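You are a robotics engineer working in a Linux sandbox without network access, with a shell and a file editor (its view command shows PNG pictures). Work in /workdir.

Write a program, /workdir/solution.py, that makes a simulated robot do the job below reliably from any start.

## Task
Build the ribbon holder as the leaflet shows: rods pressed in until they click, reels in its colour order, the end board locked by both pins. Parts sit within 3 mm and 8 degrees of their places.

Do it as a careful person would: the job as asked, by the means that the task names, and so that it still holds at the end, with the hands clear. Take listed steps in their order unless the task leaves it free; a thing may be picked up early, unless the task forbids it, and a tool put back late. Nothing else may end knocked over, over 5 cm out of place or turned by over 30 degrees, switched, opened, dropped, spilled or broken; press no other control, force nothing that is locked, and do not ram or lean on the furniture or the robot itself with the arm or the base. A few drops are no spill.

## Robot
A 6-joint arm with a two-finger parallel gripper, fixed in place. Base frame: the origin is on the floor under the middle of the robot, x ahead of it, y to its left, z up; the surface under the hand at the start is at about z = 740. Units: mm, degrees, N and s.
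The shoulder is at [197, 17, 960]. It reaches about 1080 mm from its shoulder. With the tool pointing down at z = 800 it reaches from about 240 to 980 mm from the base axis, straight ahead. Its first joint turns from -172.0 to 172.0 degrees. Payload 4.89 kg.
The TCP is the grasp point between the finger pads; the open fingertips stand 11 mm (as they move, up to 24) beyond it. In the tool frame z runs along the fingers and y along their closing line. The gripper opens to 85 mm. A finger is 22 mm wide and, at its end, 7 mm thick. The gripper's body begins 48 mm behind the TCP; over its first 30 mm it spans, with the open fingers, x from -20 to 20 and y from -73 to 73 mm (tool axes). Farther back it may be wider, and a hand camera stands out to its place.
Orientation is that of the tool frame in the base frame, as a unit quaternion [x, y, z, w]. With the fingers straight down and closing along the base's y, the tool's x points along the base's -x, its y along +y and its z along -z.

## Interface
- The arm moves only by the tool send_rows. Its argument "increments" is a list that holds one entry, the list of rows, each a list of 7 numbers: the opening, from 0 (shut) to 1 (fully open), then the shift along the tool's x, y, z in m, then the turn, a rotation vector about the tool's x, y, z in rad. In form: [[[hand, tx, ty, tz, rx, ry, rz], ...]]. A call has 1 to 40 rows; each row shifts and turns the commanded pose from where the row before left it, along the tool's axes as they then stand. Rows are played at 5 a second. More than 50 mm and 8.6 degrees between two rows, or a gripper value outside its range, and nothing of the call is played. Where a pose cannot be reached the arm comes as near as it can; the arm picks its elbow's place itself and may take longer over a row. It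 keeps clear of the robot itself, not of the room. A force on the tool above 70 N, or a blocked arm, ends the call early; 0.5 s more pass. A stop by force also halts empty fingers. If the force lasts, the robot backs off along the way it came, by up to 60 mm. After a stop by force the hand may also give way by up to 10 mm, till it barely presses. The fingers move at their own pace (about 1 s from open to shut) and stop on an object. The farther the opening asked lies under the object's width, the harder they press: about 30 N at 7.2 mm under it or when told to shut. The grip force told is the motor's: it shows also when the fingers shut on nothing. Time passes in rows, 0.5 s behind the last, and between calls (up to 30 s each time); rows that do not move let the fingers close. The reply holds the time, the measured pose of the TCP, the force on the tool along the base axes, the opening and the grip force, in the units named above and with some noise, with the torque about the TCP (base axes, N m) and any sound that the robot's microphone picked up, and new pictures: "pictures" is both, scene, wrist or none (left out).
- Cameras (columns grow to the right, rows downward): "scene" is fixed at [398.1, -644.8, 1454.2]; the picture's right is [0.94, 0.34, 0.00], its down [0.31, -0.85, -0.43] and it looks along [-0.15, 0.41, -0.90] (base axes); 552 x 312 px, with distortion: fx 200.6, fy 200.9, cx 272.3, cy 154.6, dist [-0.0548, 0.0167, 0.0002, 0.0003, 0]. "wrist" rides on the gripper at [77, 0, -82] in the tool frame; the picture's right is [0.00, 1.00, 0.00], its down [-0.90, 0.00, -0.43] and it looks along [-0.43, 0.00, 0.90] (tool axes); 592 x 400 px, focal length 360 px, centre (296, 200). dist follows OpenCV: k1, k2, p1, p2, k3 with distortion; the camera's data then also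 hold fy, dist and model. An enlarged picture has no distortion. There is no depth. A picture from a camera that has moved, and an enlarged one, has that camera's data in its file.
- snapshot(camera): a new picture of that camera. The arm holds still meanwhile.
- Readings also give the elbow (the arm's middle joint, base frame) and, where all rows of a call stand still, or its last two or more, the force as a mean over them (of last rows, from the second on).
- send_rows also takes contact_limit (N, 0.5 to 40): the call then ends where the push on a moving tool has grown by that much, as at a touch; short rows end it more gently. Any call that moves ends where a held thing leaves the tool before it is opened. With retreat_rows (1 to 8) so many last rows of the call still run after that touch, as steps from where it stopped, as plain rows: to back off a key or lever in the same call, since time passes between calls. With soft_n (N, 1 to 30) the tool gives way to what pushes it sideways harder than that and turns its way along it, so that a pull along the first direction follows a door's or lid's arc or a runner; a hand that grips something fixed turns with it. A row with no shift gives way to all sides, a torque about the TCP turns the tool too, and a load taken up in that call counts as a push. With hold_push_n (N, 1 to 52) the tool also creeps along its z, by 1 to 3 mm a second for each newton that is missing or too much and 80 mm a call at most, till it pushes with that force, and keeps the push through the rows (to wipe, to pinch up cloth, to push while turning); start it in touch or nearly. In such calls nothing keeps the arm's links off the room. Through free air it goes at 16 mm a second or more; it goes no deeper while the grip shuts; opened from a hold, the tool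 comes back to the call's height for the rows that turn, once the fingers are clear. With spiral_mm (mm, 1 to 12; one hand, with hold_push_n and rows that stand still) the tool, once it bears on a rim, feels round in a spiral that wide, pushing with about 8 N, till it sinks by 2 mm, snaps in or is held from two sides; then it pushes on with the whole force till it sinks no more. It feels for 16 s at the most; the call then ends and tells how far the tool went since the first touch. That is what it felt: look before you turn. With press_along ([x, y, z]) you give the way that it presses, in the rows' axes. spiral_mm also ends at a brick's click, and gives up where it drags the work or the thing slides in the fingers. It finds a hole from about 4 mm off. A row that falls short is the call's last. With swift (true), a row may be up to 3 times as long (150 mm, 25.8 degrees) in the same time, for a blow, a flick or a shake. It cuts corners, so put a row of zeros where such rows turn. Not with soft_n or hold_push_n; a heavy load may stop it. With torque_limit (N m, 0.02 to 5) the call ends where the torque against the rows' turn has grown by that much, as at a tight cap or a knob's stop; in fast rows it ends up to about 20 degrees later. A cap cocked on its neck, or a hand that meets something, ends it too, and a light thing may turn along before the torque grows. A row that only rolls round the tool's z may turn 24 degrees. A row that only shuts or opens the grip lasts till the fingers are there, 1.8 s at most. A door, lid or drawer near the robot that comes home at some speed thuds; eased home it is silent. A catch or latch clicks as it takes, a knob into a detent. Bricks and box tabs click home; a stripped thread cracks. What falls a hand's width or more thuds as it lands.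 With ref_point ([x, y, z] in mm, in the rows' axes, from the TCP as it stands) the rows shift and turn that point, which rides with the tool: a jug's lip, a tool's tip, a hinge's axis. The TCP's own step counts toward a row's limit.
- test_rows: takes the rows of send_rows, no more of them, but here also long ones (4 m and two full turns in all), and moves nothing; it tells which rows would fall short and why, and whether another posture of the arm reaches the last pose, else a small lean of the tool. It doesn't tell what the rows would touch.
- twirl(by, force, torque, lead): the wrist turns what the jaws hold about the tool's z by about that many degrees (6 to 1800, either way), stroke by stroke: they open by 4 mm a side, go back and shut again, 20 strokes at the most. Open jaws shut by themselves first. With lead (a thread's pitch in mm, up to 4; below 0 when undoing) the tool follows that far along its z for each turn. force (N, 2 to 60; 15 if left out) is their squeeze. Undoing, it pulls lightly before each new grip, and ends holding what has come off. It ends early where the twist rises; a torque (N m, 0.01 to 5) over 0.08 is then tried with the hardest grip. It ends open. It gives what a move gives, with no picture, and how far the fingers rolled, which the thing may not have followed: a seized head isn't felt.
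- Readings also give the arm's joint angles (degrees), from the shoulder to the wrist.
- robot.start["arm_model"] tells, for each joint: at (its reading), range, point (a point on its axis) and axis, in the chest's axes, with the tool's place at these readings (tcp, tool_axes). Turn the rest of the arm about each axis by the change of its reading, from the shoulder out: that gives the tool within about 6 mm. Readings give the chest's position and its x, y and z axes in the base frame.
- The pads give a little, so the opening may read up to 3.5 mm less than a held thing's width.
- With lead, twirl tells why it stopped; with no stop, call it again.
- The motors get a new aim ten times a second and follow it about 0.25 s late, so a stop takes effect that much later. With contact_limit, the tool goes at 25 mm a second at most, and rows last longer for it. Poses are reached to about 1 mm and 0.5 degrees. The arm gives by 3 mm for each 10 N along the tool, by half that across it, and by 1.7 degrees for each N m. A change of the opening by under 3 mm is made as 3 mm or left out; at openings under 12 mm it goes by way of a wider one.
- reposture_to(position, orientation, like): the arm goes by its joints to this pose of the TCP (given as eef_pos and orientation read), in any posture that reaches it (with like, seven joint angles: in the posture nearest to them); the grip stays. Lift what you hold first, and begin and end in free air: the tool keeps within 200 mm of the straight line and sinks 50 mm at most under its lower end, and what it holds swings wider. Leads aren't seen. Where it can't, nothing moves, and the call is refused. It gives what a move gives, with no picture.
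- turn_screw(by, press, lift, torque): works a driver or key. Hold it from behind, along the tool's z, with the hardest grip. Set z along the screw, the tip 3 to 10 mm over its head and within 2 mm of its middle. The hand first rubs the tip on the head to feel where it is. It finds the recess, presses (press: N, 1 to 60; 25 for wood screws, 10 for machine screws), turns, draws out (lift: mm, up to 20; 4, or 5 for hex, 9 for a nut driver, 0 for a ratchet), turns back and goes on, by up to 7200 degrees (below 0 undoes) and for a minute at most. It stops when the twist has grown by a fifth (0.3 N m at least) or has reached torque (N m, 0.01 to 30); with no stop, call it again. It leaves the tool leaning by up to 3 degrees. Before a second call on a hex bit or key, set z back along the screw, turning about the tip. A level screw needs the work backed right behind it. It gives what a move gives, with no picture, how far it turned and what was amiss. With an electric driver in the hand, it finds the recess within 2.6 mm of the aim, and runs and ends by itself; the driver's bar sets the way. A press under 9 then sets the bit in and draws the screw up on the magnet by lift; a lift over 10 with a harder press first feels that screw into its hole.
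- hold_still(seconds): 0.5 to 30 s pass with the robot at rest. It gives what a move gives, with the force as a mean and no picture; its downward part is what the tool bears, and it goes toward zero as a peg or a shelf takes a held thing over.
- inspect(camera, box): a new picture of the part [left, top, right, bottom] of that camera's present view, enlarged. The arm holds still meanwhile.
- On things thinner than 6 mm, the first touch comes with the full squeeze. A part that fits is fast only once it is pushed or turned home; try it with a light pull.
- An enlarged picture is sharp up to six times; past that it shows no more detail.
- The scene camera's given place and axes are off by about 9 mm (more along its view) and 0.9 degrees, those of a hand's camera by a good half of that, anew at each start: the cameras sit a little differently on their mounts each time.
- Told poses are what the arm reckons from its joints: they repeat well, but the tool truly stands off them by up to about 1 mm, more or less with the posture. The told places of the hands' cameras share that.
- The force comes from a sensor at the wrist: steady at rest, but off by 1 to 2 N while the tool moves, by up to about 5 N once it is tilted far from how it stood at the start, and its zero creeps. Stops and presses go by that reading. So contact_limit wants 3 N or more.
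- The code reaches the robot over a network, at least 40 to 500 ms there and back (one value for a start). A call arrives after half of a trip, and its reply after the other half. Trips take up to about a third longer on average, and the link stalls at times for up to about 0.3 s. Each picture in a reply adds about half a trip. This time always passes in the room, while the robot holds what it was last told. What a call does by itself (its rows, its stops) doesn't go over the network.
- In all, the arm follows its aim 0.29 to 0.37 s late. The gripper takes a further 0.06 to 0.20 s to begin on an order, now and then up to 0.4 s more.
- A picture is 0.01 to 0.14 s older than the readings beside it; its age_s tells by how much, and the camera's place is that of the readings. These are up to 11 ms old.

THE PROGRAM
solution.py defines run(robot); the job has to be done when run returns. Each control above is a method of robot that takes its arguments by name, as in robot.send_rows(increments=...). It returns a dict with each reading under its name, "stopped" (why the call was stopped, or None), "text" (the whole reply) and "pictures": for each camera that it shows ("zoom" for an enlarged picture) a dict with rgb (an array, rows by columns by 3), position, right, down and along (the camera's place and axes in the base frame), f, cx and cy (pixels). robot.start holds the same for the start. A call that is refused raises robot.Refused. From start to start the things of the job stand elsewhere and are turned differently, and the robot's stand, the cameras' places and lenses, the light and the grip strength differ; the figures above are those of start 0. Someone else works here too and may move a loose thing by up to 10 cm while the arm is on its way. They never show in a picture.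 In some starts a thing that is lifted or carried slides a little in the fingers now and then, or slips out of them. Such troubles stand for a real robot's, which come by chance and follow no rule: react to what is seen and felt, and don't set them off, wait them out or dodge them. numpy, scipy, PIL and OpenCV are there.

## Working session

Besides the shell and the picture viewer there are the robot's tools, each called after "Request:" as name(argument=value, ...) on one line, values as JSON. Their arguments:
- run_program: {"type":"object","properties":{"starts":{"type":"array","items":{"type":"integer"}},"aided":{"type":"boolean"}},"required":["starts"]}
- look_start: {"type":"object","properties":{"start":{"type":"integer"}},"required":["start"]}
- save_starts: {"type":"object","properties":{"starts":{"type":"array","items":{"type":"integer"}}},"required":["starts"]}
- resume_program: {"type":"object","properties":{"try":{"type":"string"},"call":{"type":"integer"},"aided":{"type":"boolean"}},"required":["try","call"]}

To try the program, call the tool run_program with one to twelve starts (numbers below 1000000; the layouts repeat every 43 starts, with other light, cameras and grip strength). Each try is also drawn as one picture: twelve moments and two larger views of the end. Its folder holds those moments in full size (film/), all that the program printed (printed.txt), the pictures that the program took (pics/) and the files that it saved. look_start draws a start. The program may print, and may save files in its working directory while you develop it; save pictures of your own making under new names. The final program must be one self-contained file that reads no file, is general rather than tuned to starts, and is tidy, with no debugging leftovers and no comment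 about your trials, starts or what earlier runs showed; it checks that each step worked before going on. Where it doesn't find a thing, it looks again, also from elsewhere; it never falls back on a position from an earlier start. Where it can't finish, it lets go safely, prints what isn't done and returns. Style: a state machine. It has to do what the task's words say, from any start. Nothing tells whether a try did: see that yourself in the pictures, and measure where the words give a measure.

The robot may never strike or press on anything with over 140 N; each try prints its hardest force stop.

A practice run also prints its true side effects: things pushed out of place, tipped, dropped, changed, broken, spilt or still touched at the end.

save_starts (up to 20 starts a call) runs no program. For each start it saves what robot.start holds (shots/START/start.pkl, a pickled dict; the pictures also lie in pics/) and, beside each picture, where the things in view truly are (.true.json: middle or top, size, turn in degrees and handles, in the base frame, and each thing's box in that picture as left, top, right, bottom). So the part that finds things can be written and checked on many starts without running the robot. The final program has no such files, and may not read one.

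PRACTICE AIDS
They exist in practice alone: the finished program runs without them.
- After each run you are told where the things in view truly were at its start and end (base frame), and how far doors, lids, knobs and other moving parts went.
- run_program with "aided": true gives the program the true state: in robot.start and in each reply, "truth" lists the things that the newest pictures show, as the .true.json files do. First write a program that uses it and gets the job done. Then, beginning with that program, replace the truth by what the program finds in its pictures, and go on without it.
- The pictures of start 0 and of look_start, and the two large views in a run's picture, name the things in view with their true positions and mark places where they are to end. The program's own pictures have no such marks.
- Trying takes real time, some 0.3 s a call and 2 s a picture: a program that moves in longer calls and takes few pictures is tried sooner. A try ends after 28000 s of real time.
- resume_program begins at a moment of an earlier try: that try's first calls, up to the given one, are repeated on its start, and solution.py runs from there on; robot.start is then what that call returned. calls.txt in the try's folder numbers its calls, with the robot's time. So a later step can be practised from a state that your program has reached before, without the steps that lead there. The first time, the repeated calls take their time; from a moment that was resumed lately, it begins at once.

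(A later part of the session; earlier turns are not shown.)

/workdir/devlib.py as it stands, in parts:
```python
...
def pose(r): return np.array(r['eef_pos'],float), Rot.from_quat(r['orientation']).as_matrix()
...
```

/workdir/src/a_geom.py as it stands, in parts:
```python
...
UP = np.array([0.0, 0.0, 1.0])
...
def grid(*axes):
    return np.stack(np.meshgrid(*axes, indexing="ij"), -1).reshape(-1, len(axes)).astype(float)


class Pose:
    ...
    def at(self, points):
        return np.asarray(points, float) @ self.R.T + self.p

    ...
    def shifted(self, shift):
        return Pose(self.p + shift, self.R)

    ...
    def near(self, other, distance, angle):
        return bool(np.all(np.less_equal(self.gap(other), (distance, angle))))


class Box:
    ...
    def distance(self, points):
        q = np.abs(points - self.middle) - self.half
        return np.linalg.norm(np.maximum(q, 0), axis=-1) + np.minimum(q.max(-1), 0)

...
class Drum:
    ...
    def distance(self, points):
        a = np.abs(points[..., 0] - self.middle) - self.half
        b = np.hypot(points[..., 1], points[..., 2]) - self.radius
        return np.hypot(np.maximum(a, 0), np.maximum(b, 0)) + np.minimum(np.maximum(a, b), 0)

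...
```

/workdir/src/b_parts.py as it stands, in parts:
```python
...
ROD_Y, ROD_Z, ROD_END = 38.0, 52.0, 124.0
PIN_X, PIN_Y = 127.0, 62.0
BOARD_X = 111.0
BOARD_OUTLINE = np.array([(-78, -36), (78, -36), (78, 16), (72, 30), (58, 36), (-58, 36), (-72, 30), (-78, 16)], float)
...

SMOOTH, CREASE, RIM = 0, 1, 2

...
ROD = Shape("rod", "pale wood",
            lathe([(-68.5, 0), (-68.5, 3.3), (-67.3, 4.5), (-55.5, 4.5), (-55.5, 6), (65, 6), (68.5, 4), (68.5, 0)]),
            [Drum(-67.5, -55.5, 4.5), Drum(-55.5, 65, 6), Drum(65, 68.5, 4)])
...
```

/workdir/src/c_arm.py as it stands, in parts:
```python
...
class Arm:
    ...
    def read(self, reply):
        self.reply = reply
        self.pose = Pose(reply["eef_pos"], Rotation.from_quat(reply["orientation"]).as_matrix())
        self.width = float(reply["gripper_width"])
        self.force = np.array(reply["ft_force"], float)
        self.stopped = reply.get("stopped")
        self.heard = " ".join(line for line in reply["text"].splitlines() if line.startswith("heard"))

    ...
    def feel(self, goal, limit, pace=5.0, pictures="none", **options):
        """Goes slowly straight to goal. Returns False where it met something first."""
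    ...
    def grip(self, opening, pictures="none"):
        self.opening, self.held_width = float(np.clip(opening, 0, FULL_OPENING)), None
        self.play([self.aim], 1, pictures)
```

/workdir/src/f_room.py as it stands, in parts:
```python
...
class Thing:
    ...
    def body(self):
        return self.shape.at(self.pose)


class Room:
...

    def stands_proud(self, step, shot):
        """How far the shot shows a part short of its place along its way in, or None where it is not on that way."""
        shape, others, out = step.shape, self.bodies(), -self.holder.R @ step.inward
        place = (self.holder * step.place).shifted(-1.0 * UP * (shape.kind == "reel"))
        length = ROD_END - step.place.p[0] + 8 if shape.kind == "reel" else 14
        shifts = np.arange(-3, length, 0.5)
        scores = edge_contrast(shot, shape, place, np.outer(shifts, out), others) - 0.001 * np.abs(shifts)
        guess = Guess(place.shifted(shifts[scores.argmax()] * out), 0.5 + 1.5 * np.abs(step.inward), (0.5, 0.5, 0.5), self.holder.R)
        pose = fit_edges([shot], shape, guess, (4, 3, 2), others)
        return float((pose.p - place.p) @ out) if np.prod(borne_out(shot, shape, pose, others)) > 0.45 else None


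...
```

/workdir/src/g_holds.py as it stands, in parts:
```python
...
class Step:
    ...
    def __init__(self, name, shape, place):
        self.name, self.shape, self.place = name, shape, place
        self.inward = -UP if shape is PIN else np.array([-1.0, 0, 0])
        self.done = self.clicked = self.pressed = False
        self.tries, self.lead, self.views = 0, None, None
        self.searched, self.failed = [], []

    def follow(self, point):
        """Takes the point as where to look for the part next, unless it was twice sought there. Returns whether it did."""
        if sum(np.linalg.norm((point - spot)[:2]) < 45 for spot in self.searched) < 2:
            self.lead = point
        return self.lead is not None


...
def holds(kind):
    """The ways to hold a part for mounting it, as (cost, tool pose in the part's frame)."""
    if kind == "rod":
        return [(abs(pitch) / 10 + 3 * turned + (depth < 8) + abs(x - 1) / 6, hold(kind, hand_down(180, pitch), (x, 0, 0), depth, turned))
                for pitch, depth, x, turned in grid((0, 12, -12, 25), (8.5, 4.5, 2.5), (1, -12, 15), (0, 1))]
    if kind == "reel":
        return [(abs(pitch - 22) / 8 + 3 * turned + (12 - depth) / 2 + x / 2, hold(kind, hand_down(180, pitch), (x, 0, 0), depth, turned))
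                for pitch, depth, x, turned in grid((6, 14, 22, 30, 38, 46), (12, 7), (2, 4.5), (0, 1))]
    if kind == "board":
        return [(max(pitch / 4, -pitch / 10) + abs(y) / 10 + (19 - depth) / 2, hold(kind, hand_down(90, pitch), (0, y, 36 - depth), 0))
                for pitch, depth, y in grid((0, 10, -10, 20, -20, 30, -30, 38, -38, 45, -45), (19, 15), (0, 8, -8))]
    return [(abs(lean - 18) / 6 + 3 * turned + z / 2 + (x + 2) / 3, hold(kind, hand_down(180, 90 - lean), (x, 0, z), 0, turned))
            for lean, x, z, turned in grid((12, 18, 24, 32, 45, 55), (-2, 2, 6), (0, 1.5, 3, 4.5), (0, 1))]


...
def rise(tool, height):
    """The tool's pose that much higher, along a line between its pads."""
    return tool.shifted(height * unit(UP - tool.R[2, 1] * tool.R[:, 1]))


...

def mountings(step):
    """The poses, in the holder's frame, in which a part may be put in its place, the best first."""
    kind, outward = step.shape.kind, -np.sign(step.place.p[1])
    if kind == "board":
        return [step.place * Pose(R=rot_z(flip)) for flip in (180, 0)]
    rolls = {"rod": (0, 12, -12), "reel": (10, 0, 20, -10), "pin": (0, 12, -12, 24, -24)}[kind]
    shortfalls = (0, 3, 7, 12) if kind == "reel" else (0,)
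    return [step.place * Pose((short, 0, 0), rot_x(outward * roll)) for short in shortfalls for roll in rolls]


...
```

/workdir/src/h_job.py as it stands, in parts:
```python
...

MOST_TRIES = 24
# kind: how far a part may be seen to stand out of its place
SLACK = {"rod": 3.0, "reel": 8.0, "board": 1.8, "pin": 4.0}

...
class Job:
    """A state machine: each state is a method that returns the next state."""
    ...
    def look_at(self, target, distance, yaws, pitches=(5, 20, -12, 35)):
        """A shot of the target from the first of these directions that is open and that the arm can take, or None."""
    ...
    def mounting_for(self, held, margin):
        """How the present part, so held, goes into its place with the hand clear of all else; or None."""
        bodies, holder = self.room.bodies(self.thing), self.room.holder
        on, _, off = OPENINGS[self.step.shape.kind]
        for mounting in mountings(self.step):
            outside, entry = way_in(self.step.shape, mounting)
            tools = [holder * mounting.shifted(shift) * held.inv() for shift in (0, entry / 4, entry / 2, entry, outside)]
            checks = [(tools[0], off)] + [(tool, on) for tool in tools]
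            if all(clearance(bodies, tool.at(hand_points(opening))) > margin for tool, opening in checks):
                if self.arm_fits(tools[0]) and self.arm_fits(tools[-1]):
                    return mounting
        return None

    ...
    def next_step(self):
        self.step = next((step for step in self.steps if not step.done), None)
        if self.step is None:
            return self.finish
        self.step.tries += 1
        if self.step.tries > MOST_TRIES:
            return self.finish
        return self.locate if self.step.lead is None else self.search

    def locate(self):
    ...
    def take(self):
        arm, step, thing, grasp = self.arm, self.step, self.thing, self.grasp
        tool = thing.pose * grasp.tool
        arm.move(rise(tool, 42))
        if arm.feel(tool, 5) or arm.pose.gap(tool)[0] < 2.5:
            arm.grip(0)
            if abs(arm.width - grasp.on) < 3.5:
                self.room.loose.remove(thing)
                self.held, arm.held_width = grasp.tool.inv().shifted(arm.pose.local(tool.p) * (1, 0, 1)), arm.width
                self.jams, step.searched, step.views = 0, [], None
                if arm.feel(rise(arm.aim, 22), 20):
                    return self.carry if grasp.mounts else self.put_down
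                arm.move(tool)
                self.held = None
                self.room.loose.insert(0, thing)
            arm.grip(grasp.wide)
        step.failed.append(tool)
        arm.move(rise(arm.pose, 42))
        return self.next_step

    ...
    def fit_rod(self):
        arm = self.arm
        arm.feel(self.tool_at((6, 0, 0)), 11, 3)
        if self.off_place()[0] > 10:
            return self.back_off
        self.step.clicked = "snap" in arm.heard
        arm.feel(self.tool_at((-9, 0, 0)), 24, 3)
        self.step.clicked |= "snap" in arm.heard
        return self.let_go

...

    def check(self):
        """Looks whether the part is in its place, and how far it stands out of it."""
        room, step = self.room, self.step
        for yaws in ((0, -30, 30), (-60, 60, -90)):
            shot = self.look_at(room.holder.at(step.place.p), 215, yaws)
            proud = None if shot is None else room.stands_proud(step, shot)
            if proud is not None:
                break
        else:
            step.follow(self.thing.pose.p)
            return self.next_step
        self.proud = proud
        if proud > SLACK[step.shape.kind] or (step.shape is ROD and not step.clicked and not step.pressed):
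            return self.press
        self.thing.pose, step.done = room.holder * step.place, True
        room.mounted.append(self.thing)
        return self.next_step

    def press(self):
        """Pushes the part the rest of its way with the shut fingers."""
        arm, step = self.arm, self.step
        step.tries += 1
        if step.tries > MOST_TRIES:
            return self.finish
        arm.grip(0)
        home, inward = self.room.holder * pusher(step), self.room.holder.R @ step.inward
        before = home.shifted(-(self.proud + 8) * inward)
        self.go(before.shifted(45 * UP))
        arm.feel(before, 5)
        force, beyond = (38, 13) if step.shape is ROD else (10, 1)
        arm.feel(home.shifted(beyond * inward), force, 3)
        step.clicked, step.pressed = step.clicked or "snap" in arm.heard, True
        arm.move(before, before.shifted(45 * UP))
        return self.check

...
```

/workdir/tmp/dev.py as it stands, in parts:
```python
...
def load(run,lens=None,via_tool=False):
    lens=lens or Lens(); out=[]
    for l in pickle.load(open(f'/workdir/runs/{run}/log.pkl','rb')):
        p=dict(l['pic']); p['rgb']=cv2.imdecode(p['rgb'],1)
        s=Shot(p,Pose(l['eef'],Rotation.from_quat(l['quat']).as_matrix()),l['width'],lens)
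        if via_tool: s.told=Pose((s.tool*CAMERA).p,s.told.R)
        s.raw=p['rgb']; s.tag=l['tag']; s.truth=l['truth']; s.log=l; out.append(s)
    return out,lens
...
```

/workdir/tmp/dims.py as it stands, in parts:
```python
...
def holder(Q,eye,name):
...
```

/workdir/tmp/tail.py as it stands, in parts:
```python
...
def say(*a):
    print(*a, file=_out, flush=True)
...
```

```bash
cd /workdir && cat > tmp/fin.py <<'E'
import sys,re,glob,pickle
import numpy as np
np.set_printoptions(suppress=True,linewidth=200,precision=1)
T=dict(purple=17.8,orange=52.4,pink=87.0,red=13.5,yellow=39.4,green=65.4,blue=91.4,end=111)
out=[]
for d in sorted(sum((glob.glob(f'/workdir/runs/{a}*') for a in sys.argv[1:]),[])):
    L=pickle.load(open(d+'/log.pkl','rb'))
    if L[-1]['step']!='near pin' or not L[-1]['truth']: continue
    p,R=L[-1]['holder']; Rt=np.round(R); last={}
    for l in L[-6:]:
        for t in l['truth']: last.setdefault(t['name'],[]).append(t)
    o=p.copy(); k=int(abs(Rt[1,0])>0.5); o[k]=np.round((p[k]+1)/50)*50-1; o[1-k]=np.round(p[1-k]/25)*25; o[2]=740
    try: row=[((np.array(last[[n for n in last if n.startswith(c+' ')][0]][-1]['centre'])-o)@Rt)[0]-x for c,x in T.items()]
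    except IndexError: continue
    b=(np.array(last['end board'][-1]['centre'])-o)@Rt
    e=(p+R@(100,0,0)-o-Rt@(100,0,0))@Rt
    print(d.split('/')[-1].ljust(14),np.array(row),'board y',b[1],'est-true',e); out.append(np.r_[row,e])
out=np.array(out); print(list(T)); print('mean',out.mean(0)); print('sd',out.std(0)); print('max',out.max(0)); print('min',out.min(0))
E
python3 tmp/fin.py 021 022 029
```

```text
021_start0     [0.2 0.6 0.  1.5 0.6 0.6 0.6 0. ] board y 1.0 est-true [ 0.  -0.1 -0.5]
021_start11    [ 0.2 -0.4 -1.   1.5  0.6  0.6  0.6  0. ] board y 0.0 est-true [ 0.4 -0.2 -0.2]
021_start12    [ 0.2 -0.4 -1.   1.5  0.6  1.6  0.6 -1. ] board y 1.0 est-true [-0.3 -0.2  0.1]
021_start13    [ 0.2 -0.4 -1.   1.5  0.6 -0.4 -0.4 -2. ] board y -1.0 est-true [ 0.8  0.4 -0.8]
021_start14    [38.2 51.6 65.  36.5 46.6 56.6 68.6 76. ] board y 13.0 est-true [-28.8  11.3  -0.1]
021_start15    [ 0.2 -0.4  0.   1.5  2.6  1.6  0.6  0. ] board y 1.0 est-true [ 0.2  1.  -0.3]
021_start16    [-0.8 -0.4 -1.   1.5  0.6  1.6  0.6  0. ] board y 0.0 est-true [-0.5 -0.1  0. ]
021_start6     [-0.8 -0.4 -2.  -0.5 -0.4  1.6  0.6 -1. ] board y 1.0 est-true [-0.9 -1.6  0.2]
021_start9     [-0.8 -1.4 -2.   0.5  0.6 -0.4  0.6  1. ] board y 0.0 est-true [0.5 0.8 0.1]
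022_start17    [-0.8 -1.4 -2.   0.5  0.6  0.6 -0.4 -1. ] board y 0.0 est-true [-0.3 -0.7  0.5]
022_start18    [-0.8 -1.4  1.   0.5 -0.4 -0.4 -0.4  0. ] board y 1.0 est-true [-0.5  0.7  0.3]
022_start19    [-0.8  0.6  0.   2.5  2.6  1.6  0.6  0. ] board y 1.0 est-true [ 0.7 -0.2 -0.3]
022_start20    [ 0.2 -1.4 -2.   2.5  1.6  0.6 -0.4  1. ] board y 0.0 est-true [ 1.1 -0.1 -0.8]
022_start21    [ 0.2  0.6  0.  -0.5  0.6 -0.4 -0.4 -1. ] board y 0.0 est-true [ 0.3 -0.  -0.5]
022_start22    [-0.8 -1.4 -1.   0.5  0.6 -0.4 -1.4  0. ] board y 0.0 est-true [ 0.5 -0.7 -0.6]
022_start23    [-0.8 -1.4  0.   1.5  2.6  1.6  1.6  1. ] board y 0.0 est-true [ 0.3 -0.9 -1.1]
022_start24    [-0.8 -1.4  0.  -1.5 -1.4  0.6  0.6 -1. ] board y -1.0 est-true [-1.1  0.2  0.5]
022_start26    [ 0.2  0.6  0.  -0.5 -1.4 -0.4 -0.4  0. ] board y 0.0 est-true [-0.7 -0.1 -0.4]
022_start27    [-0.8 -1.4  0.   0.5  0.6  2.6  1.6  0. ] board y 1.0 est-true [ 0.2 -0.7 -0.6]
029_start114   [ 0.2 -1.4  0.   2.5  2.6  1.6  0.6 -1. ] board y 0.0 est-true [-0.8  0.1  0.6]
029_start115   [ 0.2 -0.4  0.   1.5  1.6  0.6  0.6  1. ] board y 1.0 est-true [ 0.1 -0.3 -0.2]
029_start116   [-0.8 -1.4 -1.   1.5  0.6 -0.4 -0.4  0. ] board y -1.0 est-true [ 0.6  0.1 -0.5]
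029_start117   [-0.8 -1.4 -2.  -0.5 -1.4  2.6  1.6  1. ] board y 0.0 est-true [ 0.1 -0.2 -0.3]
029_start118   [-0.8 -1.4 -1.   1.5  1.6  0.6  0.6  0. ] board y 1.0 est-true [ 0.1 -0.3 -0.2]
029_start119   [-0.8 -1.4 -2.   0.5  1.6  0.6 -0.4  0. ] board y 1.0 est-true [-0.  -0.2  0.2]
029_start120   [-0.8 -2.4 -1.  -0.5 -1.4 -2.4 -1.4 -2. ] board y -1.0 est-true [ 0.8 -0.6 -0.5]
029_start121   [-0.8 -0.4 -1.  -0.5 -1.4  0.6 -0.4  0. ] board y -1.0 est-true [ 0.1 -0.2  0.3]
029_start122   [ 0.2 -0.4 -1.   2.5  1.6  1.6  1.6  1. ] board y -1.0 est-true [ 0.3 -0.  -0.7]
029_start123   [-0.8 -1.4  0.   0.5 -0.4 -1.4 -0.4 -1. ] board y 0.0 est-true [ 0.2 -0.2 -0.6]
029_start124   [-0.8 -1.4 -1.  -0.5 -1.4 -1.4 -0.4 -2. ] board y 0.0 est-true [-1.1  0.5  0.4]
029_start125   [-0.8 -2.4 -2.   2.5  1.6  0.6 -0.4 -2. ] board y -1.0 est-true [-0.9  1.3  0. ]
['purple', 'orange', 'pink', 'red', 'yellow', 'green', 'blue', 'end']
mean [ 0.8  0.8  1.3  2.   2.1  2.3  2.4  2.2 -0.9  0.3 -0.2]
sd [ 6.8  9.3 11.7  6.4  8.2 10.  12.1 13.5  5.1  2.1  0.4]
max [38.2 51.6 65.  36.5 46.6 56.6 68.6 76.   1.1 11.3  0.6]
min [ -0.8  -2.4  -2.   -1.5  -1.4  -2.4  -1.4  -2.  -28.8  -1.6  -1.1]
```

```bash
cd /workdir && python3 - <<'E'
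p='src/g_holds.py'; s=open(p).read()
s=s.replace("(12 - depth) / 2 + x / 2, hold","(12 - depth) / 2 + x / 4, hold")
s=s.replace('''def mountings(step):
    """The poses, in the holder's frame, in which a part may be put in its place, the best first."""''','''def mountings(step, partway):
    """The poses, in the holder's frame, in which a part may be let go, the best first. A reel may be left partway on."""''')
s=s.replace('''(0, 3, 7, 12) if kind == "reel" else (0,)''','''(0, 3, 7, 12) if kind == "reel" and partway else (0,)''')
open(p,'w').write(s)
p='src/h_job.py'; s=open(p).read()
s=s.replace("for mounting in mountings(self.step):","for mounting in mountings(self.step, partway=margin < 1):")
s=s.replace('''"reel": 8.0''','''"reel": 2.0''')
s=s.replace("(38, 13) if step.shape is ROD else (10, 1)","(38, 13) if step.shape is ROD else (10, 0.5)")
open(p,'w').write(s)
p='src/b_parts.py'; s=open(p).read()
old=s[s.index('REELS = '):s.index('SMOOTH, CREASE')]
s=s.replace(old,'''REELS = (("purple", 34, 1, 17.3), ("orange", 34, 1, 52.3), ("pink", 34, 1, 87.3),
         ("red", 25, -1, 13.0), ("yellow", 25, -1, 39.3), ("green", 25, -1, 65.8), ("blue", 25, -1, 92.2))

''')
s=s.replace("BOARD_X = 111.0","BOARD_X = 111.4")
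open(p,'w').write(s)
E
grep -n -B3 -A12 "back_off red" runs/029_start120/trace.txt | cut -c1-230; grep -n -A12 "survey" runs/029_start120/trace.txt | cut -c1-200 | head -30;  grep -n -A12 "survey" runs/029_start125/trace.txt | cut -c1-200 | head -30; grep -A12 "\] sweep" runs/029_start125/trace.txt | cut -c1-200 | head
```

```text
110-     measure 0.67 shift [-0.9  0.9  0.3] turn [-0.2 -1.  -0.1] holder [-0.2 -0.1 -0.2] w 53.6 true-est [-1.2  1.   0.9] tilt 92
111-[209s c132] fit_reel red reel
112-     rows 33 lim 8 tcp [ 43.8 -38.4  60.1] off [21.9  0.2 -0.5] F [-1.7 -1.7 -1.1] w 53.6 stopped in row 29: the force on the tool changed by as much as was ask []
113:[216s c133] back_off red reel
114-     rows 22 lim 20 tcp [144.6 -38.1  59.6] off [122.7   0.6  -1. ] F [-2.2 -0.9 -2.5] w 53.6  []
115-[221s c134] carry red reel
116-     measure 0.67 shift [-0.1  0.1 -0.2] turn [ 0.1 -0.3  0.4] holder [-0.3 -0.3  0. ] w 53.6 true-est [-1.3  1.5  0.6] tilt 91
117-[226s c137] fit_reel red reel
118-     rows 33 lim 8 tcp [ 18.9 -39.   59.9] off [ 0.1 -0.2 -0.9] F [ 0.6 -1.1 -2.2] w 53.6  []
119-[233s c138] let_go red reel
120-[236s c141] check red reel
121-     proud -0.7 true-est [-1.4  1.  -0.4] tilt 90
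122-[238s c143] next_step red reel
123-[238s c143] locate yellow reel
124-     confirm True reel [-147.4 -141.4   37. ] moved [1.  0.4] axis [-57.2   2.6  -0. ] true-est [-0.7  0.8 -0. ] tilt 90
125-[240s c145] approach yellow reel
3:[16s c14] survey 
4-     discover reel purple (array([-124.1,  -53.5,   35.4]), 2, array([57.2, -2.4,  0.1])) 
5-     discover reel orange (array([-293.1, -134.4,   35.1]), 2, array([-57.2,   2.5,  -0.1])) 
6-     discover reel pink (array([-186.8,  -50.7,   36.4]), 2, array([-57.2,   3.1,  -0.1])) 
7-     discover reel red (array([-246.9,  -48. ,   35.4]), 2, array([-57.2,   3.7,   0. ])) 
8-     discover reel yellow (array([-147.7, -140.6,   36.6]), 2, array([-57.3,   2.2,   0. ])) 
9-     discover reel green (array([-299. ,  -45.6,   22.2]), 1, array([-0. ,  0.4, 57.3])) 
10-     discover reel blue (array([-220.4, -137.4,   35.4]), 2, array([-57.2,   2.7,  -0.1])) 
11-     discover board white (array([482.9, -18.2,  50.7]), 1, array([ 55.4, -14.8,   0.2])) 
12-     discover pin red (array([254.3, -71.4,  22.7]), 3, array([-0. ,  0.3, 57.3])) 
13-     discover pin red (array([416.6,  60.4,  23.2]), 1, array([-0.1, -0.1, 57.3])) 
14-[25s c20] study_rest 
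15-     confirm True board [482.4 -19.   50.6] moved [0.9 0.5] axis [ 55.4 -14.8  -0.3] true-est [-0.2  0.7  1. ] tilt 0
3:[24s c14] survey 
4-     discover reel purple (array([-77.3, -10.1,  36. ]), 2, array([-56.3, -10.9,  -0.1])) 
5-     discover reel orange (array([-219.6, -131.7,   35.3]), 1, array([-55.9, -12.7,  -0. ])) 
6-     discover reel pink (array([-139.9,  -24.1,   35.8]), 2, array([-55.9, -12.6,   0.3])) 
7-     discover reel red (array([-197. ,  -38.1,   37.3]), 2, array([-56. , -11.9,  -0.1])) 
8-     discover reel yellow None 
9-     discover reel green (array([-256.6,  -50.7,   34.6]), 2, array([-55.4, -14.8,   0.1])) 
10-     discover reel blue (array([-148.9, -116.5,   36.1]), 2, array([-55.9, -12.4,  -0.1])) 
11-     discover board white (array([453.1, -35.8,  51.1]), 1, array([-55.1, -15.8,  -0. ])) 
12-     discover pin red (array([356.6,  -2.3,  23.9]), 2, array([-0.1,  0.2, 57.3])) 
13-     discover pin red (array([197. ,  -1.7,  20.8]), 3, array([-0.1, -0. , 57.3])) 
14-[38s c20] study_rest 
15-     confirm True board [453.  -35.3  51.4] moved [0.6 0.1] axis [-55.  -15.9  -0.1] true-est [ 0.6 -1.8 -0. ] tilt 0
[304s c136] sweep yellow reel
[307s c138] next_step yellow reel
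[307s c138] search yellow reel
     discover reel yellow (array([ -79.4, -100.7,   36.8]), 3, array([-55.9, -12.4,  -0.1])) true-est [ 0.5 -1.2 -0.8] tilt 90
[322s c144] next_step yellow reel
[322s c144] locate yellow reel
     confirm True reel [ -79.3 -100.5   36.1] moved [0.7 0.3] axis [-56.  -12.1  -0.1] true-est [ 0.3 -1.3 -0.1] tilt 90
[329s c146] approach yellow reel
     confirm True reel [ -80.  -100.5   36. ] moved [0.8 0.1] axis [56.  12.2  0.1] true-est [ 1.1 -1.3 -0. ] tilt 90
     grasp mounts 54 70 tcp [-75.  -99.4  43.8] z [-3.6 -0.8 -9.3] y [ 2.1 -9.8  0. ]
```

```bash
cd /workdir && python3 - <<'E'
import re,glob,numpy as np
def nums(s): return [float(x) for x in re.findall(r'-?\d+\.?\d*(?:e-?\d+)?',s)]
R={}
for d in sorted(sum((glob.glob(f'runs/{a}*') for a in ('021','022','025','028','029')),[])):
    state=''
    for l in open(d+'/trace.txt'):
        if l.startswith('['): state=l
        elif 'proud' in l and 'None' not in l and 'true-est' in l:
            k=state.split()[-1]; n=nums(l); R.setdefault(k,[]).append((n[0],n[3] if k=='pin' else n[1]))
for k,v in R.items():
    v=np.array(v); print(k,len(v),'seen',np.percentile(v[:,0],[0,5,50,95,100]).round(1),'true',np.percentile(v[:,1],[0,5,50,95,100]).round(1),'diff',np.percentile(v[:,0]-v[:,1],[0,5,50,95,100]).round(1))
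E
grep -h -A5 "\] press" runs/02[1-9]*/trace.txt | cut -c1-200 | head -50
```

```text
rod 92 seen [-0.6 -0.3  0.1  0.6  0.9] true [-1.3 -1.   0.2  1.1  1.7] diff [-1.3 -1.  -0.2  1.1  1.5]
reel 236 seen [-2.7 -2.   0.2  3.9  5.3] true [-3.3 -1.8  0.5  4.   5.2] diff [-1.6 -1.3 -0.2  1.   1.5]
board 41 seen [-2.  -1.5 -0.2  1.1  1.4] true [-2.9 -1.5 -0.3  0.7  0.9] diff [-1.3 -1.   0.1  1.2  1.4]
pin 74 seen [-4.1 -2.6 -1.2 -0.   1.1] true [-1.2 -1.  -0.2  0.4  0.7] diff [-3.5 -2.4 -1.   0.2  1.5]
```

```bash
cd /workdir && python3 - <<'E'
p='src/h_job.py'; s=open(p).read()
s=s.replace('''        if proud > SLACK[step.shape.kind] or (step.shape is ROD and not step.clicked and not step.pressed):
            return self.press
''','''        unheard = step.shape is ROD and not step.clicked and step.presses == 0
        if unheard or proud > SLACK[step.shape.kind] + 0.5 * min(step.presses, 3):
            return self.press if step.presses < MOST_PRESSES else self.finish
''')
s=s.replace('''        step.tries += 1
        if step.tries > MOST_TRIES:
            return self.finish
        arm.grip(0)
        home,''','''        step.presses += 1
        arm.grip(0)
        home,''')
s=s.replace('''        step.clicked, step.pressed = step.clicked or "snap" in arm.heard, True
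''','''        step.clicked |= "snap" in arm.heard
''')
s=s.replace("MOST_TRIES = 24","MOST_TRIES, MOST_PRESSES = 24, 6")
s=s.replace('''# kind: how far a part may be seen to stand out of its place
SLACK = {"rod": 3.0, "reel": 2.0, "board": 1.8, "pin": 4.0}''','''# kind: how far a part may be seen to stand out of its place before it is pressed
SLACK = {"rod": 2.0, "reel": 2.0, "board": 1.5, "pin": 2.0}''')
open(p,'w').write(s)
p='src/g_holds.py'; s=open(p).read()
s=s.replace('''        self.done = self.clicked = self.pressed = False
        self.tries, self.lead, self.views = 0, None, None
''','''        self.done = self.clicked = False
        self.tries = self.presses = 0
        self.lead = self.views = None
''')
open(p,'w').write(s)
E
cat > tmp/short.py <<'E'


# ---- development only: lets parts go short of their place
_rng = np.random.default_rng()
_tool_at = Job.tool_at
_short = {}
def tool_at(self, shift):
    shift = np.array(shift, float); k = self.step.shape.kind
    if self.step.name not in _short:
        _short[self.step.name] = {'rod': _rng.uniform(2, 6), 'reel': _rng.uniform(2, 12), 'board': _rng.uniform(2, 9), 'pin': _rng.uniform(3, 7)}[k] * (_rng.random() < 0.7)
        say('   NOTE short', self.step.name, round(_short[self.step.name], 1))
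    s = _short[self.step.name]
    if s and self.step.tries == 1:
        if k == 'pin': shift[2] = max(shift[2], s)
        else: shift[0] = max(shift[0], s)
    return _tool_at(self, shift)
Job.tool_at = tool_at
Job.back_off = lambda self: self.let_go
E
./build.sh tmp/tail.py tmp/short.py
```

```text
(no output)
```

Request:
run_program(starts=[126,127,128,129], aided=true)

```text
start 126: the program ran to its end; ended at 178 s after 93 calls; force stops 0; side effects: none; picture: runs/030_start126/film.png
truly, at the start (base frame, mm): locking pin middle [325.0, -476.0, 761.0], turned -163.0 degrees; locking pin middle [188.0, -425.0, 766.0], turned 178.0 degrees; end board middle [106.0, -364.0, 791.0], turned 178.0 degrees; red ribbon reel middle [771.0, -507.0, 776.0], turned 65.0 degrees; yellow ribbon reel middle [701.0, -392.0, 776.0], turned 65.0 degrees; green ribbon reel middle [828.0, -525.0, 776.0], turned 65.0 degrees; blue ribbon reel middle [769.0, -414.0, 776.0], turned 65.0 degrees; purple ribbon reel middle [655.0, -470.0, 776.0], turned 65.0 degrees; orange ribbon reel middle [838.0, -436.0, 776.0], turned 65.0 degrees; pink ribbon reel middle [715.0, -489.0, 776.0], turned 65.0 degrees; holder rod middle [206.0, -313.0, 771.0], turned -3.0 degrees; holder rod middle [205.0, -365.0, 771.0], turned -3.0 degrees; rod rest middle [178.0, -366.0, 755.0], turned 178.0 degrees
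truly, at the end (base frame, mm): locking pin middle [325.0, -476.0, 761.0], turned -163.0 degrees; locking pin middle [188.0, -425.0, 765.0], turned 178.0 degrees; end board middle [106.0, -364.0, 791.0], turned 178.0 degrees; red ribbon reel middle [771.0, -507.0, 776.0], turned 65.0 degrees; yellow ribbon reel middle [701.0, -392.0, 776.0], turned 65.0 degrees; green ribbon reel middle [828.0, -525.0, 776.0], turned 65.0 degrees; blue ribbon reel middle [769.0, -414.0, 776.0], turned 65.0 degrees; purple ribbon reel middle [655.0, -470.0, 776.0], turned 65.0 degrees; orange ribbon reel middle [838.0, -436.0, 776.0], turned 65.0 degrees; pink ribbon reel middle [715.0, -489.0, 776.0], turned 65.0 degrees; holder rod middle [206.0, -313.0, 771.0], turned -2.0 degrees; holder rod middle [487.0, -513.0, 776.0], turned 0.0 degrees; ribbon holder leaflet middle [573.0, -752.0, 873.0], turned -174.0 degrees; reel cradle middle [756.0, -456.0, 748.0], turned 162.0 degrees; rod rest middle [178.0, -366.0, 755.0], turned 178.0 degrees
Not done: far rod, near rod, purple reel, orange reel, pink reel, red reel, yellow reel, green reel, blue reel, end board, far pin, near pin

start 127: the program ran to its end; ended at 186 s after 113 calls; force stops 0; side effects: none; picture: runs/030_start127/film.png
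truly, at the start (base frame, mm): locking pin middle [347.0, -578.0, 761.0], turned 1.0 degrees; locking pin middle [193.0, -546.0, 761.0], turned -5.0 degrees; end board middle [109.0, -422.0, 791.0], turned 179.0 degrees; red ribbon reel middle [741.0, -579.0, 776.0], turned 86.0 degrees; yellow ribbon reel middle [634.0, -497.0, 776.0], turned 86.0 degrees; green ribbon reel middle [801.0, -576.0, 776.0], turned 86.0 degrees; blue ribbon reel middle [706.0, -493.0, 776.0], turned 86.0 degrees; purple ribbon reel middle [619.0, -586.0, 776.0], turned 86.0 degrees; orange ribbon reel middle [778.0, -489.0, 776.0], turned 86.0 degrees; pink ribbon reel middle [682.0, -583.0, 776.0], turned 86.0 degrees; holder rod middle [208.0, -370.0, 771.0], turned -3.0 degrees; holder rod middle [208.0, -422.0, 771.0], turned -3.0 degrees; rod rest middle [181.0, -423.0, 755.0], turned 179.0 degrees
truly, at the end (base frame, mm): locking pin middle [347.0, -578.0, 761.0], turned 1.0 degrees; locking pin middle [193.0, -546.0, 761.0], turned -5.0 degrees; end board middle [109.0, -422.0, 791.0], turned 179.0 degrees; red ribbon reel middle [741.0, -579.0, 776.0], turned 86.0 degrees; yellow ribbon reel middle [634.0, -497.0, 776.0], turned 86.0 degrees; green ribbon reel middle [801.0, -576.0, 776.0], turned 86.0 degrees; blue ribbon reel middle [706.0, -493.0, 776.0], turned 86.0 degrees; purple ribbon reel middle [619.0, -586.0, 776.0], turned 86.0 degrees; orange ribbon reel middle [778.0, -489.0, 776.0], turned 86.0 degrees; pink ribbon reel middle [682.0, -583.0, 776.0], turned 86.0 degrees; holder rod middle [488.0, -487.0, 782.0], turned 1.0 degrees; holder rod middle [493.0, -563.0, 792.0], turned 81.0 degrees; reel cradle middle [709.0, -537.0, 748.0], turned -177.0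 degrees; ribbon holder leaflet middle [352.0, -806.0, 873.0], turned -175.0 degrees; rod rest middle [181.0, -423.0, 755.0], turned 179.0 degrees
Not done: near rod, purple reel, orange reel, pink reel, red reel, yellow reel, green reel, blue reel, end board, far pin, near pin

start 128: the program ran to its end; ended at 205 s after 112 calls; force stops 0; side effects: none; picture: runs/030_start128/film.png
truly, at the start (base frame, mm): locking pin middle [480.0, 311.0, 761.0], turned 113.0 degrees; locking pin middle [394.0, 334.0, 766.0], turned -100.0 degrees; end board middle [323.0, 261.0, 791.0], turned -100.0 degrees; red ribbon reel middle [362.0, 823.0, 776.0], turned -173.0 degrees; yellow ribbon reel middle [303.0, 702.0, 776.0], turned -173.0 degrees; green ribbon reel middle [347.0, 881.0, 776.0], turned -173.0 degrees; blue ribbon reel middle [285.0, 772.0, 776.0], turned -173.0 degrees; purple ribbon reel middle [393.0, 705.0, 776.0], turned -173.0 degrees; orange ribbon reel middle [266.0, 842.0, 776.0], turned -173.0 degrees; pink ribbon reel middle [377.0, 766.0, 776.0], turned -173.0 degrees; holder rod middle [286.0, 367.0, 771.0], turned 79.0 degrees; holder rod middle [338.0, 359.0, 771.0], turned 79.0 degrees; rod rest middle [335.0, 332.0, 755.0], turned -100.0 degrees; ribbon holder leaflet middle [700.0, 618.0, 873.0], turned -86.0 degrees
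truly, at the end (base frame, mm): locking pin middle [394.0, 334.0, 766.0], turned -100.0 degrees; end board middle [323.0, 261.0, 791.0], turned -100.0 degrees; red ribbon reel middle [362.0, 823.0, 776.0], turned -173.0 degrees; yellow ribbon reel middle [303.0, 702.0, 776.0], turned -173.0 degrees; green ribbon reel middle [347.0, 881.0, 776.0], turned -173.0 degrees; blue ribbon reel middle [285.0, 772.0, 776.0], turned -173.0 degrees; purple ribbon reel middle [393.0, 705.0, 776.0], turned -173.0 degrees; orange ribbon reel middle [266.0, 842.0, 776.0], turned -173.0 degrees; pink ribbon reel middle [377.0, 766.0, 776.0], turned -173.0 degrees; holder rod middle [386.0, 538.0, 783.0], turned 91.0 degrees; holder rod middle [463.0, 543.0, 792.0], turned 4.0 degrees; rod rest middle [335.0, 332.0, 755.0], turned -100.0 degrees; reel cradle middle [327.0, 783.0, 748.0], turned -75.0 degrees; ribbon holder leaflet middle [700.0, 618.0, 873.0], turned -86.0 degrees
Not done: near rod, purple reel, orange reel, pink reel, red reel, yellow reel, green reel, blue reel, end board, far pin, near pin

start 129: the program ran to its end; ended at 143 s after 93 calls; force stops 0; side effects: none; picture: runs/030_start129/film.png
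truly, at the start (base frame, mm): locking pin middle [241.0, -489.0, 761.0], turned -150.0 degrees; locking pin middle [248.0, -654.0, 761.0], turned -146.0 degrees; end board middle [-2.0, -504.0, 791.0], turned 178.0 degrees; red ribbon reel middle [672.0, -581.0, 776.0], turned 63.0 degrees; yellow ribbon reel middle [605.0, -464.0, 776.0], turned 63.0 degrees; green ribbon reel middle [729.0, -601.0, 776.0], turned 63.0 degrees; blue ribbon reel middle [673.0, -488.0, 776.0], turned 63.0 degrees; purple ribbon reel middle [557.0, -541.0, 776.0], turned 63.0 degrees; orange ribbon reel middle [741.0, -512.0, 776.0], turned 63.0 degrees; pink ribbon reel middle [616.0, -562.0, 776.0], turned 63.0 degrees; holder rod middle [98.0, -453.0, 771.0], turned -4.0 degrees; holder rod middle [96.0, -505.0, 771.0], turned -4.0 degrees
truly, at the end (base frame, mm): locking pin middle [241.0, -489.0, 761.0], turned -150.0 degrees; locking pin middle [248.0, -654.0, 761.0], turned -146.0 degrees; end board middle [-2.0, -504.0, 791.0], turned 178.0 degrees; yellow ribbon reel middle [605.0, -464.0, 776.0], turned 63.0 degrees; green ribbon reel middle [729.0, -601.0, 776.0], turned 63.0 degrees; blue ribbon reel middle [673.0, -488.0, 776.0], turned 63.0 degrees; purple ribbon reel middle [557.0, -541.0, 776.0], turned 63.0 degrees; pink ribbon reel middle [616.0, -562.0, 776.0], turned 63.0 degrees; holder rod middle [98.0, -453.0, 771.0], turned -2.0 degrees; holder rod middle [388.0, -613.0, 780.0], turned 0.0 degrees; ribbon holder leaflet middle [289.0, -874.0, 873.0], turned 179.0 degrees; reel cradle middle [658.0, -530.0, 748.0], turned 161.0 degrees; rod rest middle [70.0, -506.0, 755.0], turned 178.0 degrees
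Not done: far rod, near rod, purple reel, orange reel, pink reel, red reel, yellow reel, green reel, blue reel, end board, far pin, near pin
```

```bash
cd /workdir && for n in 126 127 128 129; do echo == $n; awk '/NOTE short/{p=1} p' runs/030_start$n/trace.txt | grep -v "next_step\|refused" | cut -c1-190 | awk -v n=$n 'n==127||n==128{if(/short near/)q=1; if(!q)next} {print}' | head -28; done
```

```text
== 126
   NOTE short far rod 5.9
     measure 0.96 shift [ 0.8  0.1 -0. ] turn [ 0.  -0.  -0.6] holder [0.8 0.  0.1] w 11.5 true-est [-0.  0.  0.] tilt 90
[72s c37] fit_rod far rod
     rows 6 lim 11 tcp [62.9 38.1 67.5] off [ 6.4 -0.  -0.7] F [ 0.3 -0.3 -0.2] w 11.5  []
     rows 2 lim 24 tcp [62.9 38.1 67.5] off [ 6.4 -0.  -0.7] F [-0.  -0.3 -0.2] w 11.5  []
[75s c39] let_go far rod
[80s c42] check far rod
     proud 7.1 true-est [  6.9   0.7 -16.5] tilt 104
[83s c44] press far rod
     rows 10 lim 5 tcp [153.5  38.7  70.5] off None F [-1.   0.3  0.7] w 0.0  []
     rows 11 lim 38 tcp [124.9  38.2  69.9] off None F [0.4 0.2 0.1] w 0.0  []
[96s c50] check far rod
     proud 6.9 true-est [  6.9   0.7 -16.5] tilt 104
[98s c52] press far rod
     rows 11 lim 5 tcp [152.   38.5  69.8] off None F [-0.3  0.2  0.7] w 0.0  []
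     rows 11 lim 38 tcp [124.3  38.   69.8] off None F [0.1 0.1 0.2] w 0.0  []
[111s c58] check far rod
     proud 6.7 true-est [  6.9   0.7 -16.5] tilt 104
[114s c60] press far rod
     rows 10 lim 5 tcp [151.9  38.3  70.1] off None F [-0.6 -0.1  1. ] w 0.0  []
     rows 11 lim 38 tcp [124.7  38.3  69.8] off None F [0.2 0.2 0. ] w 0.0  []
[127s c66] check far rod
     proud 6.8 true-est [  6.9   0.7 -16.5] tilt 104
[129s c68] press far rod
     rows 10 lim 5 tcp [152.   37.9  70.3] off None F [-0.5  0.1  0.3] w 0.0  []
     rows 11 lim 38 tcp [123.9  38.2  70.3] off None F [-0.3  0.4  0.4] w 0.0  []
[142s c74] check far rod
     proud 7.0 true-est [  6.9   0.7 -16.5] tilt 104
== 127
   NOTE short near rod 4.5
     measure 0.96 shift [ 0.3  0.3 -0.4] turn [-0.   0.1 -0.1] holder [ 0.3 -0.   0.7] w 11.6 true-est [ 0.3  0.7 -0.4] tilt 90
[94s c57] fit_rod near rod
     rows 5 lim 11 tcp [ 62.6 -38.2  67.2] off [ 6.  -0.3 -0.6] F [ 1.3 -1.3 -3.6] w 11.6  []
     rows 2 lim 24 tcp [ 61.9 -37.9  67.3] off [ 5.3 -0.1 -0.5] F [ 1.  -2.2 -3.1] w 11.6  []
[98s c59] let_go near rod
[102s c62] check near rod
     proud 6.5 true-est [  5.8   0.3 -10.5] tilt 99
[104s c64] press near rod
     rows 11 lim 5 tcp [152.3 -37.9  69.6] off None F [ 0.1 -0.1 -0.3] w 0.0  []
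     rows 11 lim 38 tcp [125.5 -38.5  69.4] off None F [-0.  -0.8 -0. ] w 0.0  []
[116s c70] check near rod
     proud 6.5 true-est [  5.8   0.3 -10.5] tilt 99
[118s c72] press near rod
     rows 10 lim 5 tcp [152.3 -38.6  70.3] off None F [-0.2 -0.3  0.6] w 0.0  []
     rows 11 lim 38 tcp [125.7 -38.2  69.3] off None F [-0.3  0.1  0.5] w 0.0  []
[129s c78] check near rod
     proud 6.1 true-est [  5.8   0.3 -10.5] tilt 99
[131s c80] press near rod
     rows 11 lim 5 tcp [152.7 -39.   69.4] off None F [-0.2 -0.1  0.2] w 0.0  []
     rows 11 lim 38 tcp [125.6 -38.8  69.1] off None F [ 0.5 -0.5 -0.2] w 0.0  []
[142s c86] check near rod
     proud 6.6 true-est [  5.8   0.3 -10.5] tilt 99
[144s c88] press near rod
     rows 10 lim 5 tcp [152.  -38.4  70.2] off None F [ 0.3 -0.2  1. ] w 0.0  []
     rows 11 lim 38 tcp [125.1 -38.5  70. ] off None F [-0.4 -0.4  0.1] w 0.0  []
[155s c94] check near rod
     proud 6.5 true-est [  5.8   0.3 -10.5] tilt 99
== 128
   NOTE short near rod 4.2
     measure 0.98 shift [-0.7 -0.2  0.6] turn [-0.1 -0.2 -0.4] holder [-0.3 -0.3  0.1] w 11.7 true-est [-0.  -0.5 -0.1] tilt 90
[104s c56] fit_rod near rod
     rows 5 lim 11 tcp [ 62.7 -38.9  68.2] off [ 6.2 -0.4  0.2] F [ 0.6  2.2 -1. ] w 11.7  []
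     rows 2 lim 24 tcp [ 61.3 -38.9  67.9] off [ 4.8 -0.4 -0.1] F [ 0.5  2.  -0.6] w 11.7  []
[108s c58] let_go near rod
[113s c61] check near rod
     proud 5.5 true-est [ 5.3 -1.4 -8.9] tilt 98
[115s c63] press near rod
     rows 11 lim 5 tcp [151.3 -37.9  69.3] off None F [ 0.9 -0.5 -0.6] w 0.0  []
     rows 10 lim 38 tcp [125.2 -37.6  69.2] off None F [1.7 0.2 0.4] w 0.0  []
[128s c69] check near rod
     proud 5.6 true-est [ 5.3 -1.4 -8.9] tilt 98
[130s c71] press near rod
     rows 10 lim 5 tcp [151.6 -37.4  70. ] off None F [ 0.9  0.1 -0.3] w 0.0  []
     rows 10 lim 38 tcp [125.2 -37.7  70. ] off None F [ 0.3  0.3 -0.2] w 0.0  []
[142s c77] check near rod
     proud 5.4 true-est [ 5.3 -1.4 -8.9] tilt 98
[144s c79] press near rod
     rows 10 lim 5 tcp [151.7 -37.5  70.4] off None F [ 0.2  0.8 -0.6] w 0.0  []
     rows 10 lim 38 tcp [125.4 -37.5  69.8] off None F [ 0.2 -0.  -0.7] w 0.0  []
[156s c85] check near rod
     proud 5.8 true-est [ 5.3 -1.4 -8.9] tilt 98
[158s c87] press near rod
     rows 11 lim 5 tcp [151.7 -37.5  69.5] off None F [ 0.6 -0.5 -0.1] w 0.0  []
     rows 10 lim 38 tcp [125.2 -37.3  69.4] off None F [ 0.7 -0.1 -0.9] w 0.0  []
[171s c93] check near rod
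     proud 5.6 true-est [ 5.3 -1.4 -8.9] tilt 98
== 129
   NOTE short far rod 5.6
     measure 0.97 shift [ 1. -0.  0.] turn [-0.   0.1 -0.1] holder [ 0.3 -0.7  0.1] w 11.5 true-est [0.2 0.3 0.1] tilt 90
[57s c37] fit_rod far rod
     rows 5 lim 11 tcp [61.5 36.8 67.1] off [ 5.6 -0.4 -0.2] F [ 0.2 -0.1  0. ] w 11.5  []
     rows 2 lim 24 tcp [61.6 36.8 67. ] off [ 5.7 -0.5 -0.3] F [ 0.1 -0.3 -0.2] w 11.5  []
[60s c39] let_go far rod
[64s c42] check far rod
     proud 6.8 true-est [  6.3  -0.3 -12. ] tilt 100
[66s c44] press far rod
     rows 11 lim 5 tcp [152.6  37.9  69.8] off None F [ 0.8  0.5 -0.5] w 0.0  []
     rows 11 lim 38 tcp [124.1  38.1  69.6] off None F [ 0.3 -0.7 -0.7] w 0.0  []
[78s c50] check far rod
     proud 6.4 true-est [  6.3  -0.3 -12. ] tilt 100
[80s c52] press far rod
     rows 10 lim 5 tcp [152.7  38.   70. ] off None F [ 0.9 -0.  -0.5] w 0.0  []
     rows 11 lim 38 tcp [125.7  37.9  70.1] off None F [-0.6 -0.7 -0.3] w 0.0  []
[90s c58] check far rod
     proud 6.7 true-est [  6.3  -0.3 -12. ] tilt 100
[92s c60] press far rod
     rows 11 lim 5 tcp [151.9  38.3  69.2] off None F [-0.4  0.2 -0.3] w 0.0  []
     rows 11 lim 38 tcp [125.   37.9  69.1] off None F [ 0.8 -0.9 -1.5] w 0.0  []
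[103s c66] check far rod
     proud 7.0 true-est [  6.3  -0.3 -12. ] tilt 100
[104s c68] press far rod
     rows 10 lim 5 tcp [152.9  37.9  69.9] off None F [-0.1 -0.2 -0.2] w 0.0  []
     rows 11 lim 38 tcp [124.9  37.7  69.9] off None F [ 1.2  0.5 -0.7] w 0.0  []
[115s c74] check far rod
     proud 6.8 true-est [  6.3  -0.3 -12. ] tilt 100
```

```bash
cd /workdir && python3 - <<'E'
p='src/h_job.py'; s=open(p).read()
old=s[s.index("    def check(self):"):s.index("    def press(self):")]
new='''    def check(self):
        """Looks whether the part is in its place. If not, it is pressed home or else sought, to be taken anew."""
        room, step, proud = self.room, self.step, None
        for yaws in ((0, -30, 30), (-60, 60, -90)):
            shot = self.look_at(room.holder.at(step.place.p), 215, yaws) if proud is None else None
            proud = proud if shot is None else room.stands_proud(step, shot)
        if proud is not None:
            slack, most_presses = SEATING[step.shape.kind]
            if proud < slack + 0.5 * step.presses and (step.clicked or step.shape is not ROD):
                self.thing.pose, step.done = room.holder * step.place, True
                room.mounted.append(self.thing)
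                return self.next_step
            if step.presses < most_presses:
                self.proud = proud
                return self.press
        step.follow(self.thing.pose.p)
        return self.next_step

'''
s=s.replace(old,new)
s=s.replace('''MOST_TRIES, MOST_PRESSES = 24, 6
# kind: how far a part may be seen to stand out of its place before it is pressed
SLACK = {"rod": 2.0, "reel": 2.0, "board": 1.5, "pin": 2.0}''','''MOST_TRIES = 24
# kind: how far a part may be seen to stand out of its place, and how often it is pressed if it stands out farther
SEATING = {"rod": (2.0, 1), "reel": (2.0, 4), "board": (1.5, 4), "pin": (2.0, 3)}''')
s=s.replace('''        arm.feel(home.shifted(beyond * inward), force, 3)
        step.clicked |= "snap" in arm.heard
''','''        firm = not arm.feel(home.shifted(beyond * inward), force, 3)
        step.clicked |= firm or "snap" in arm.heard
''')
s=s.replace('''                self.jams, step.searched, step.views = 0, [], None
                if arm.feel(rise(arm.aim, 22), 20):
''','''                self.jams, step.presses, step.searched, step.views = 0, 0, [], None
                free = arm.aim.shifted(self.room.way_out(thing))
                if (free.near(arm.aim, 1, 1) or arm.feel(free, 20)) and arm.feel(rise(free, 22), 20):
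''')
open(p,'w').write(s)
p='src/f_room.py'; s=open(p).read()
s=s.replace('''    def stands_proud(self''','''    def way_out(self, thing):
        """How a part has to be drawn along the rods before it can be lifted: it may be caught on one, or in its hole."""
        rods = [rod.pose.at(grid(np.arange(-60, 69, 4), [0], [0])) for rod in self.mounted if rod.shape is ROD]
        axes = np.concatenate(rods + [self.holder.at(grid([-6], (-ROD_Y, ROD_Y), [ROD_Z]))])
        passing = axes - np.arange(0, 41, 8)[:, None, None] * UP
        shifts = np.outer(np.arange(0, 150, 4), self.holder.R[:, 0])
        return next((shift for shift in shifts if thing.body.distance(passing - shift).min() > 7), shifts[0])

    def stands_proud(self''')
open(p,'w').write(s)
E
sed -i 's/self.step.tries == 1:/self.step.tries == _first.setdefault(self.step.name, self.step.tries):/; s/^_short = {}/_short = {}; _first = {}/' tmp/short.py; ./build.sh tmp/tail.py tmp/short.py
```

```text
(no output)
```

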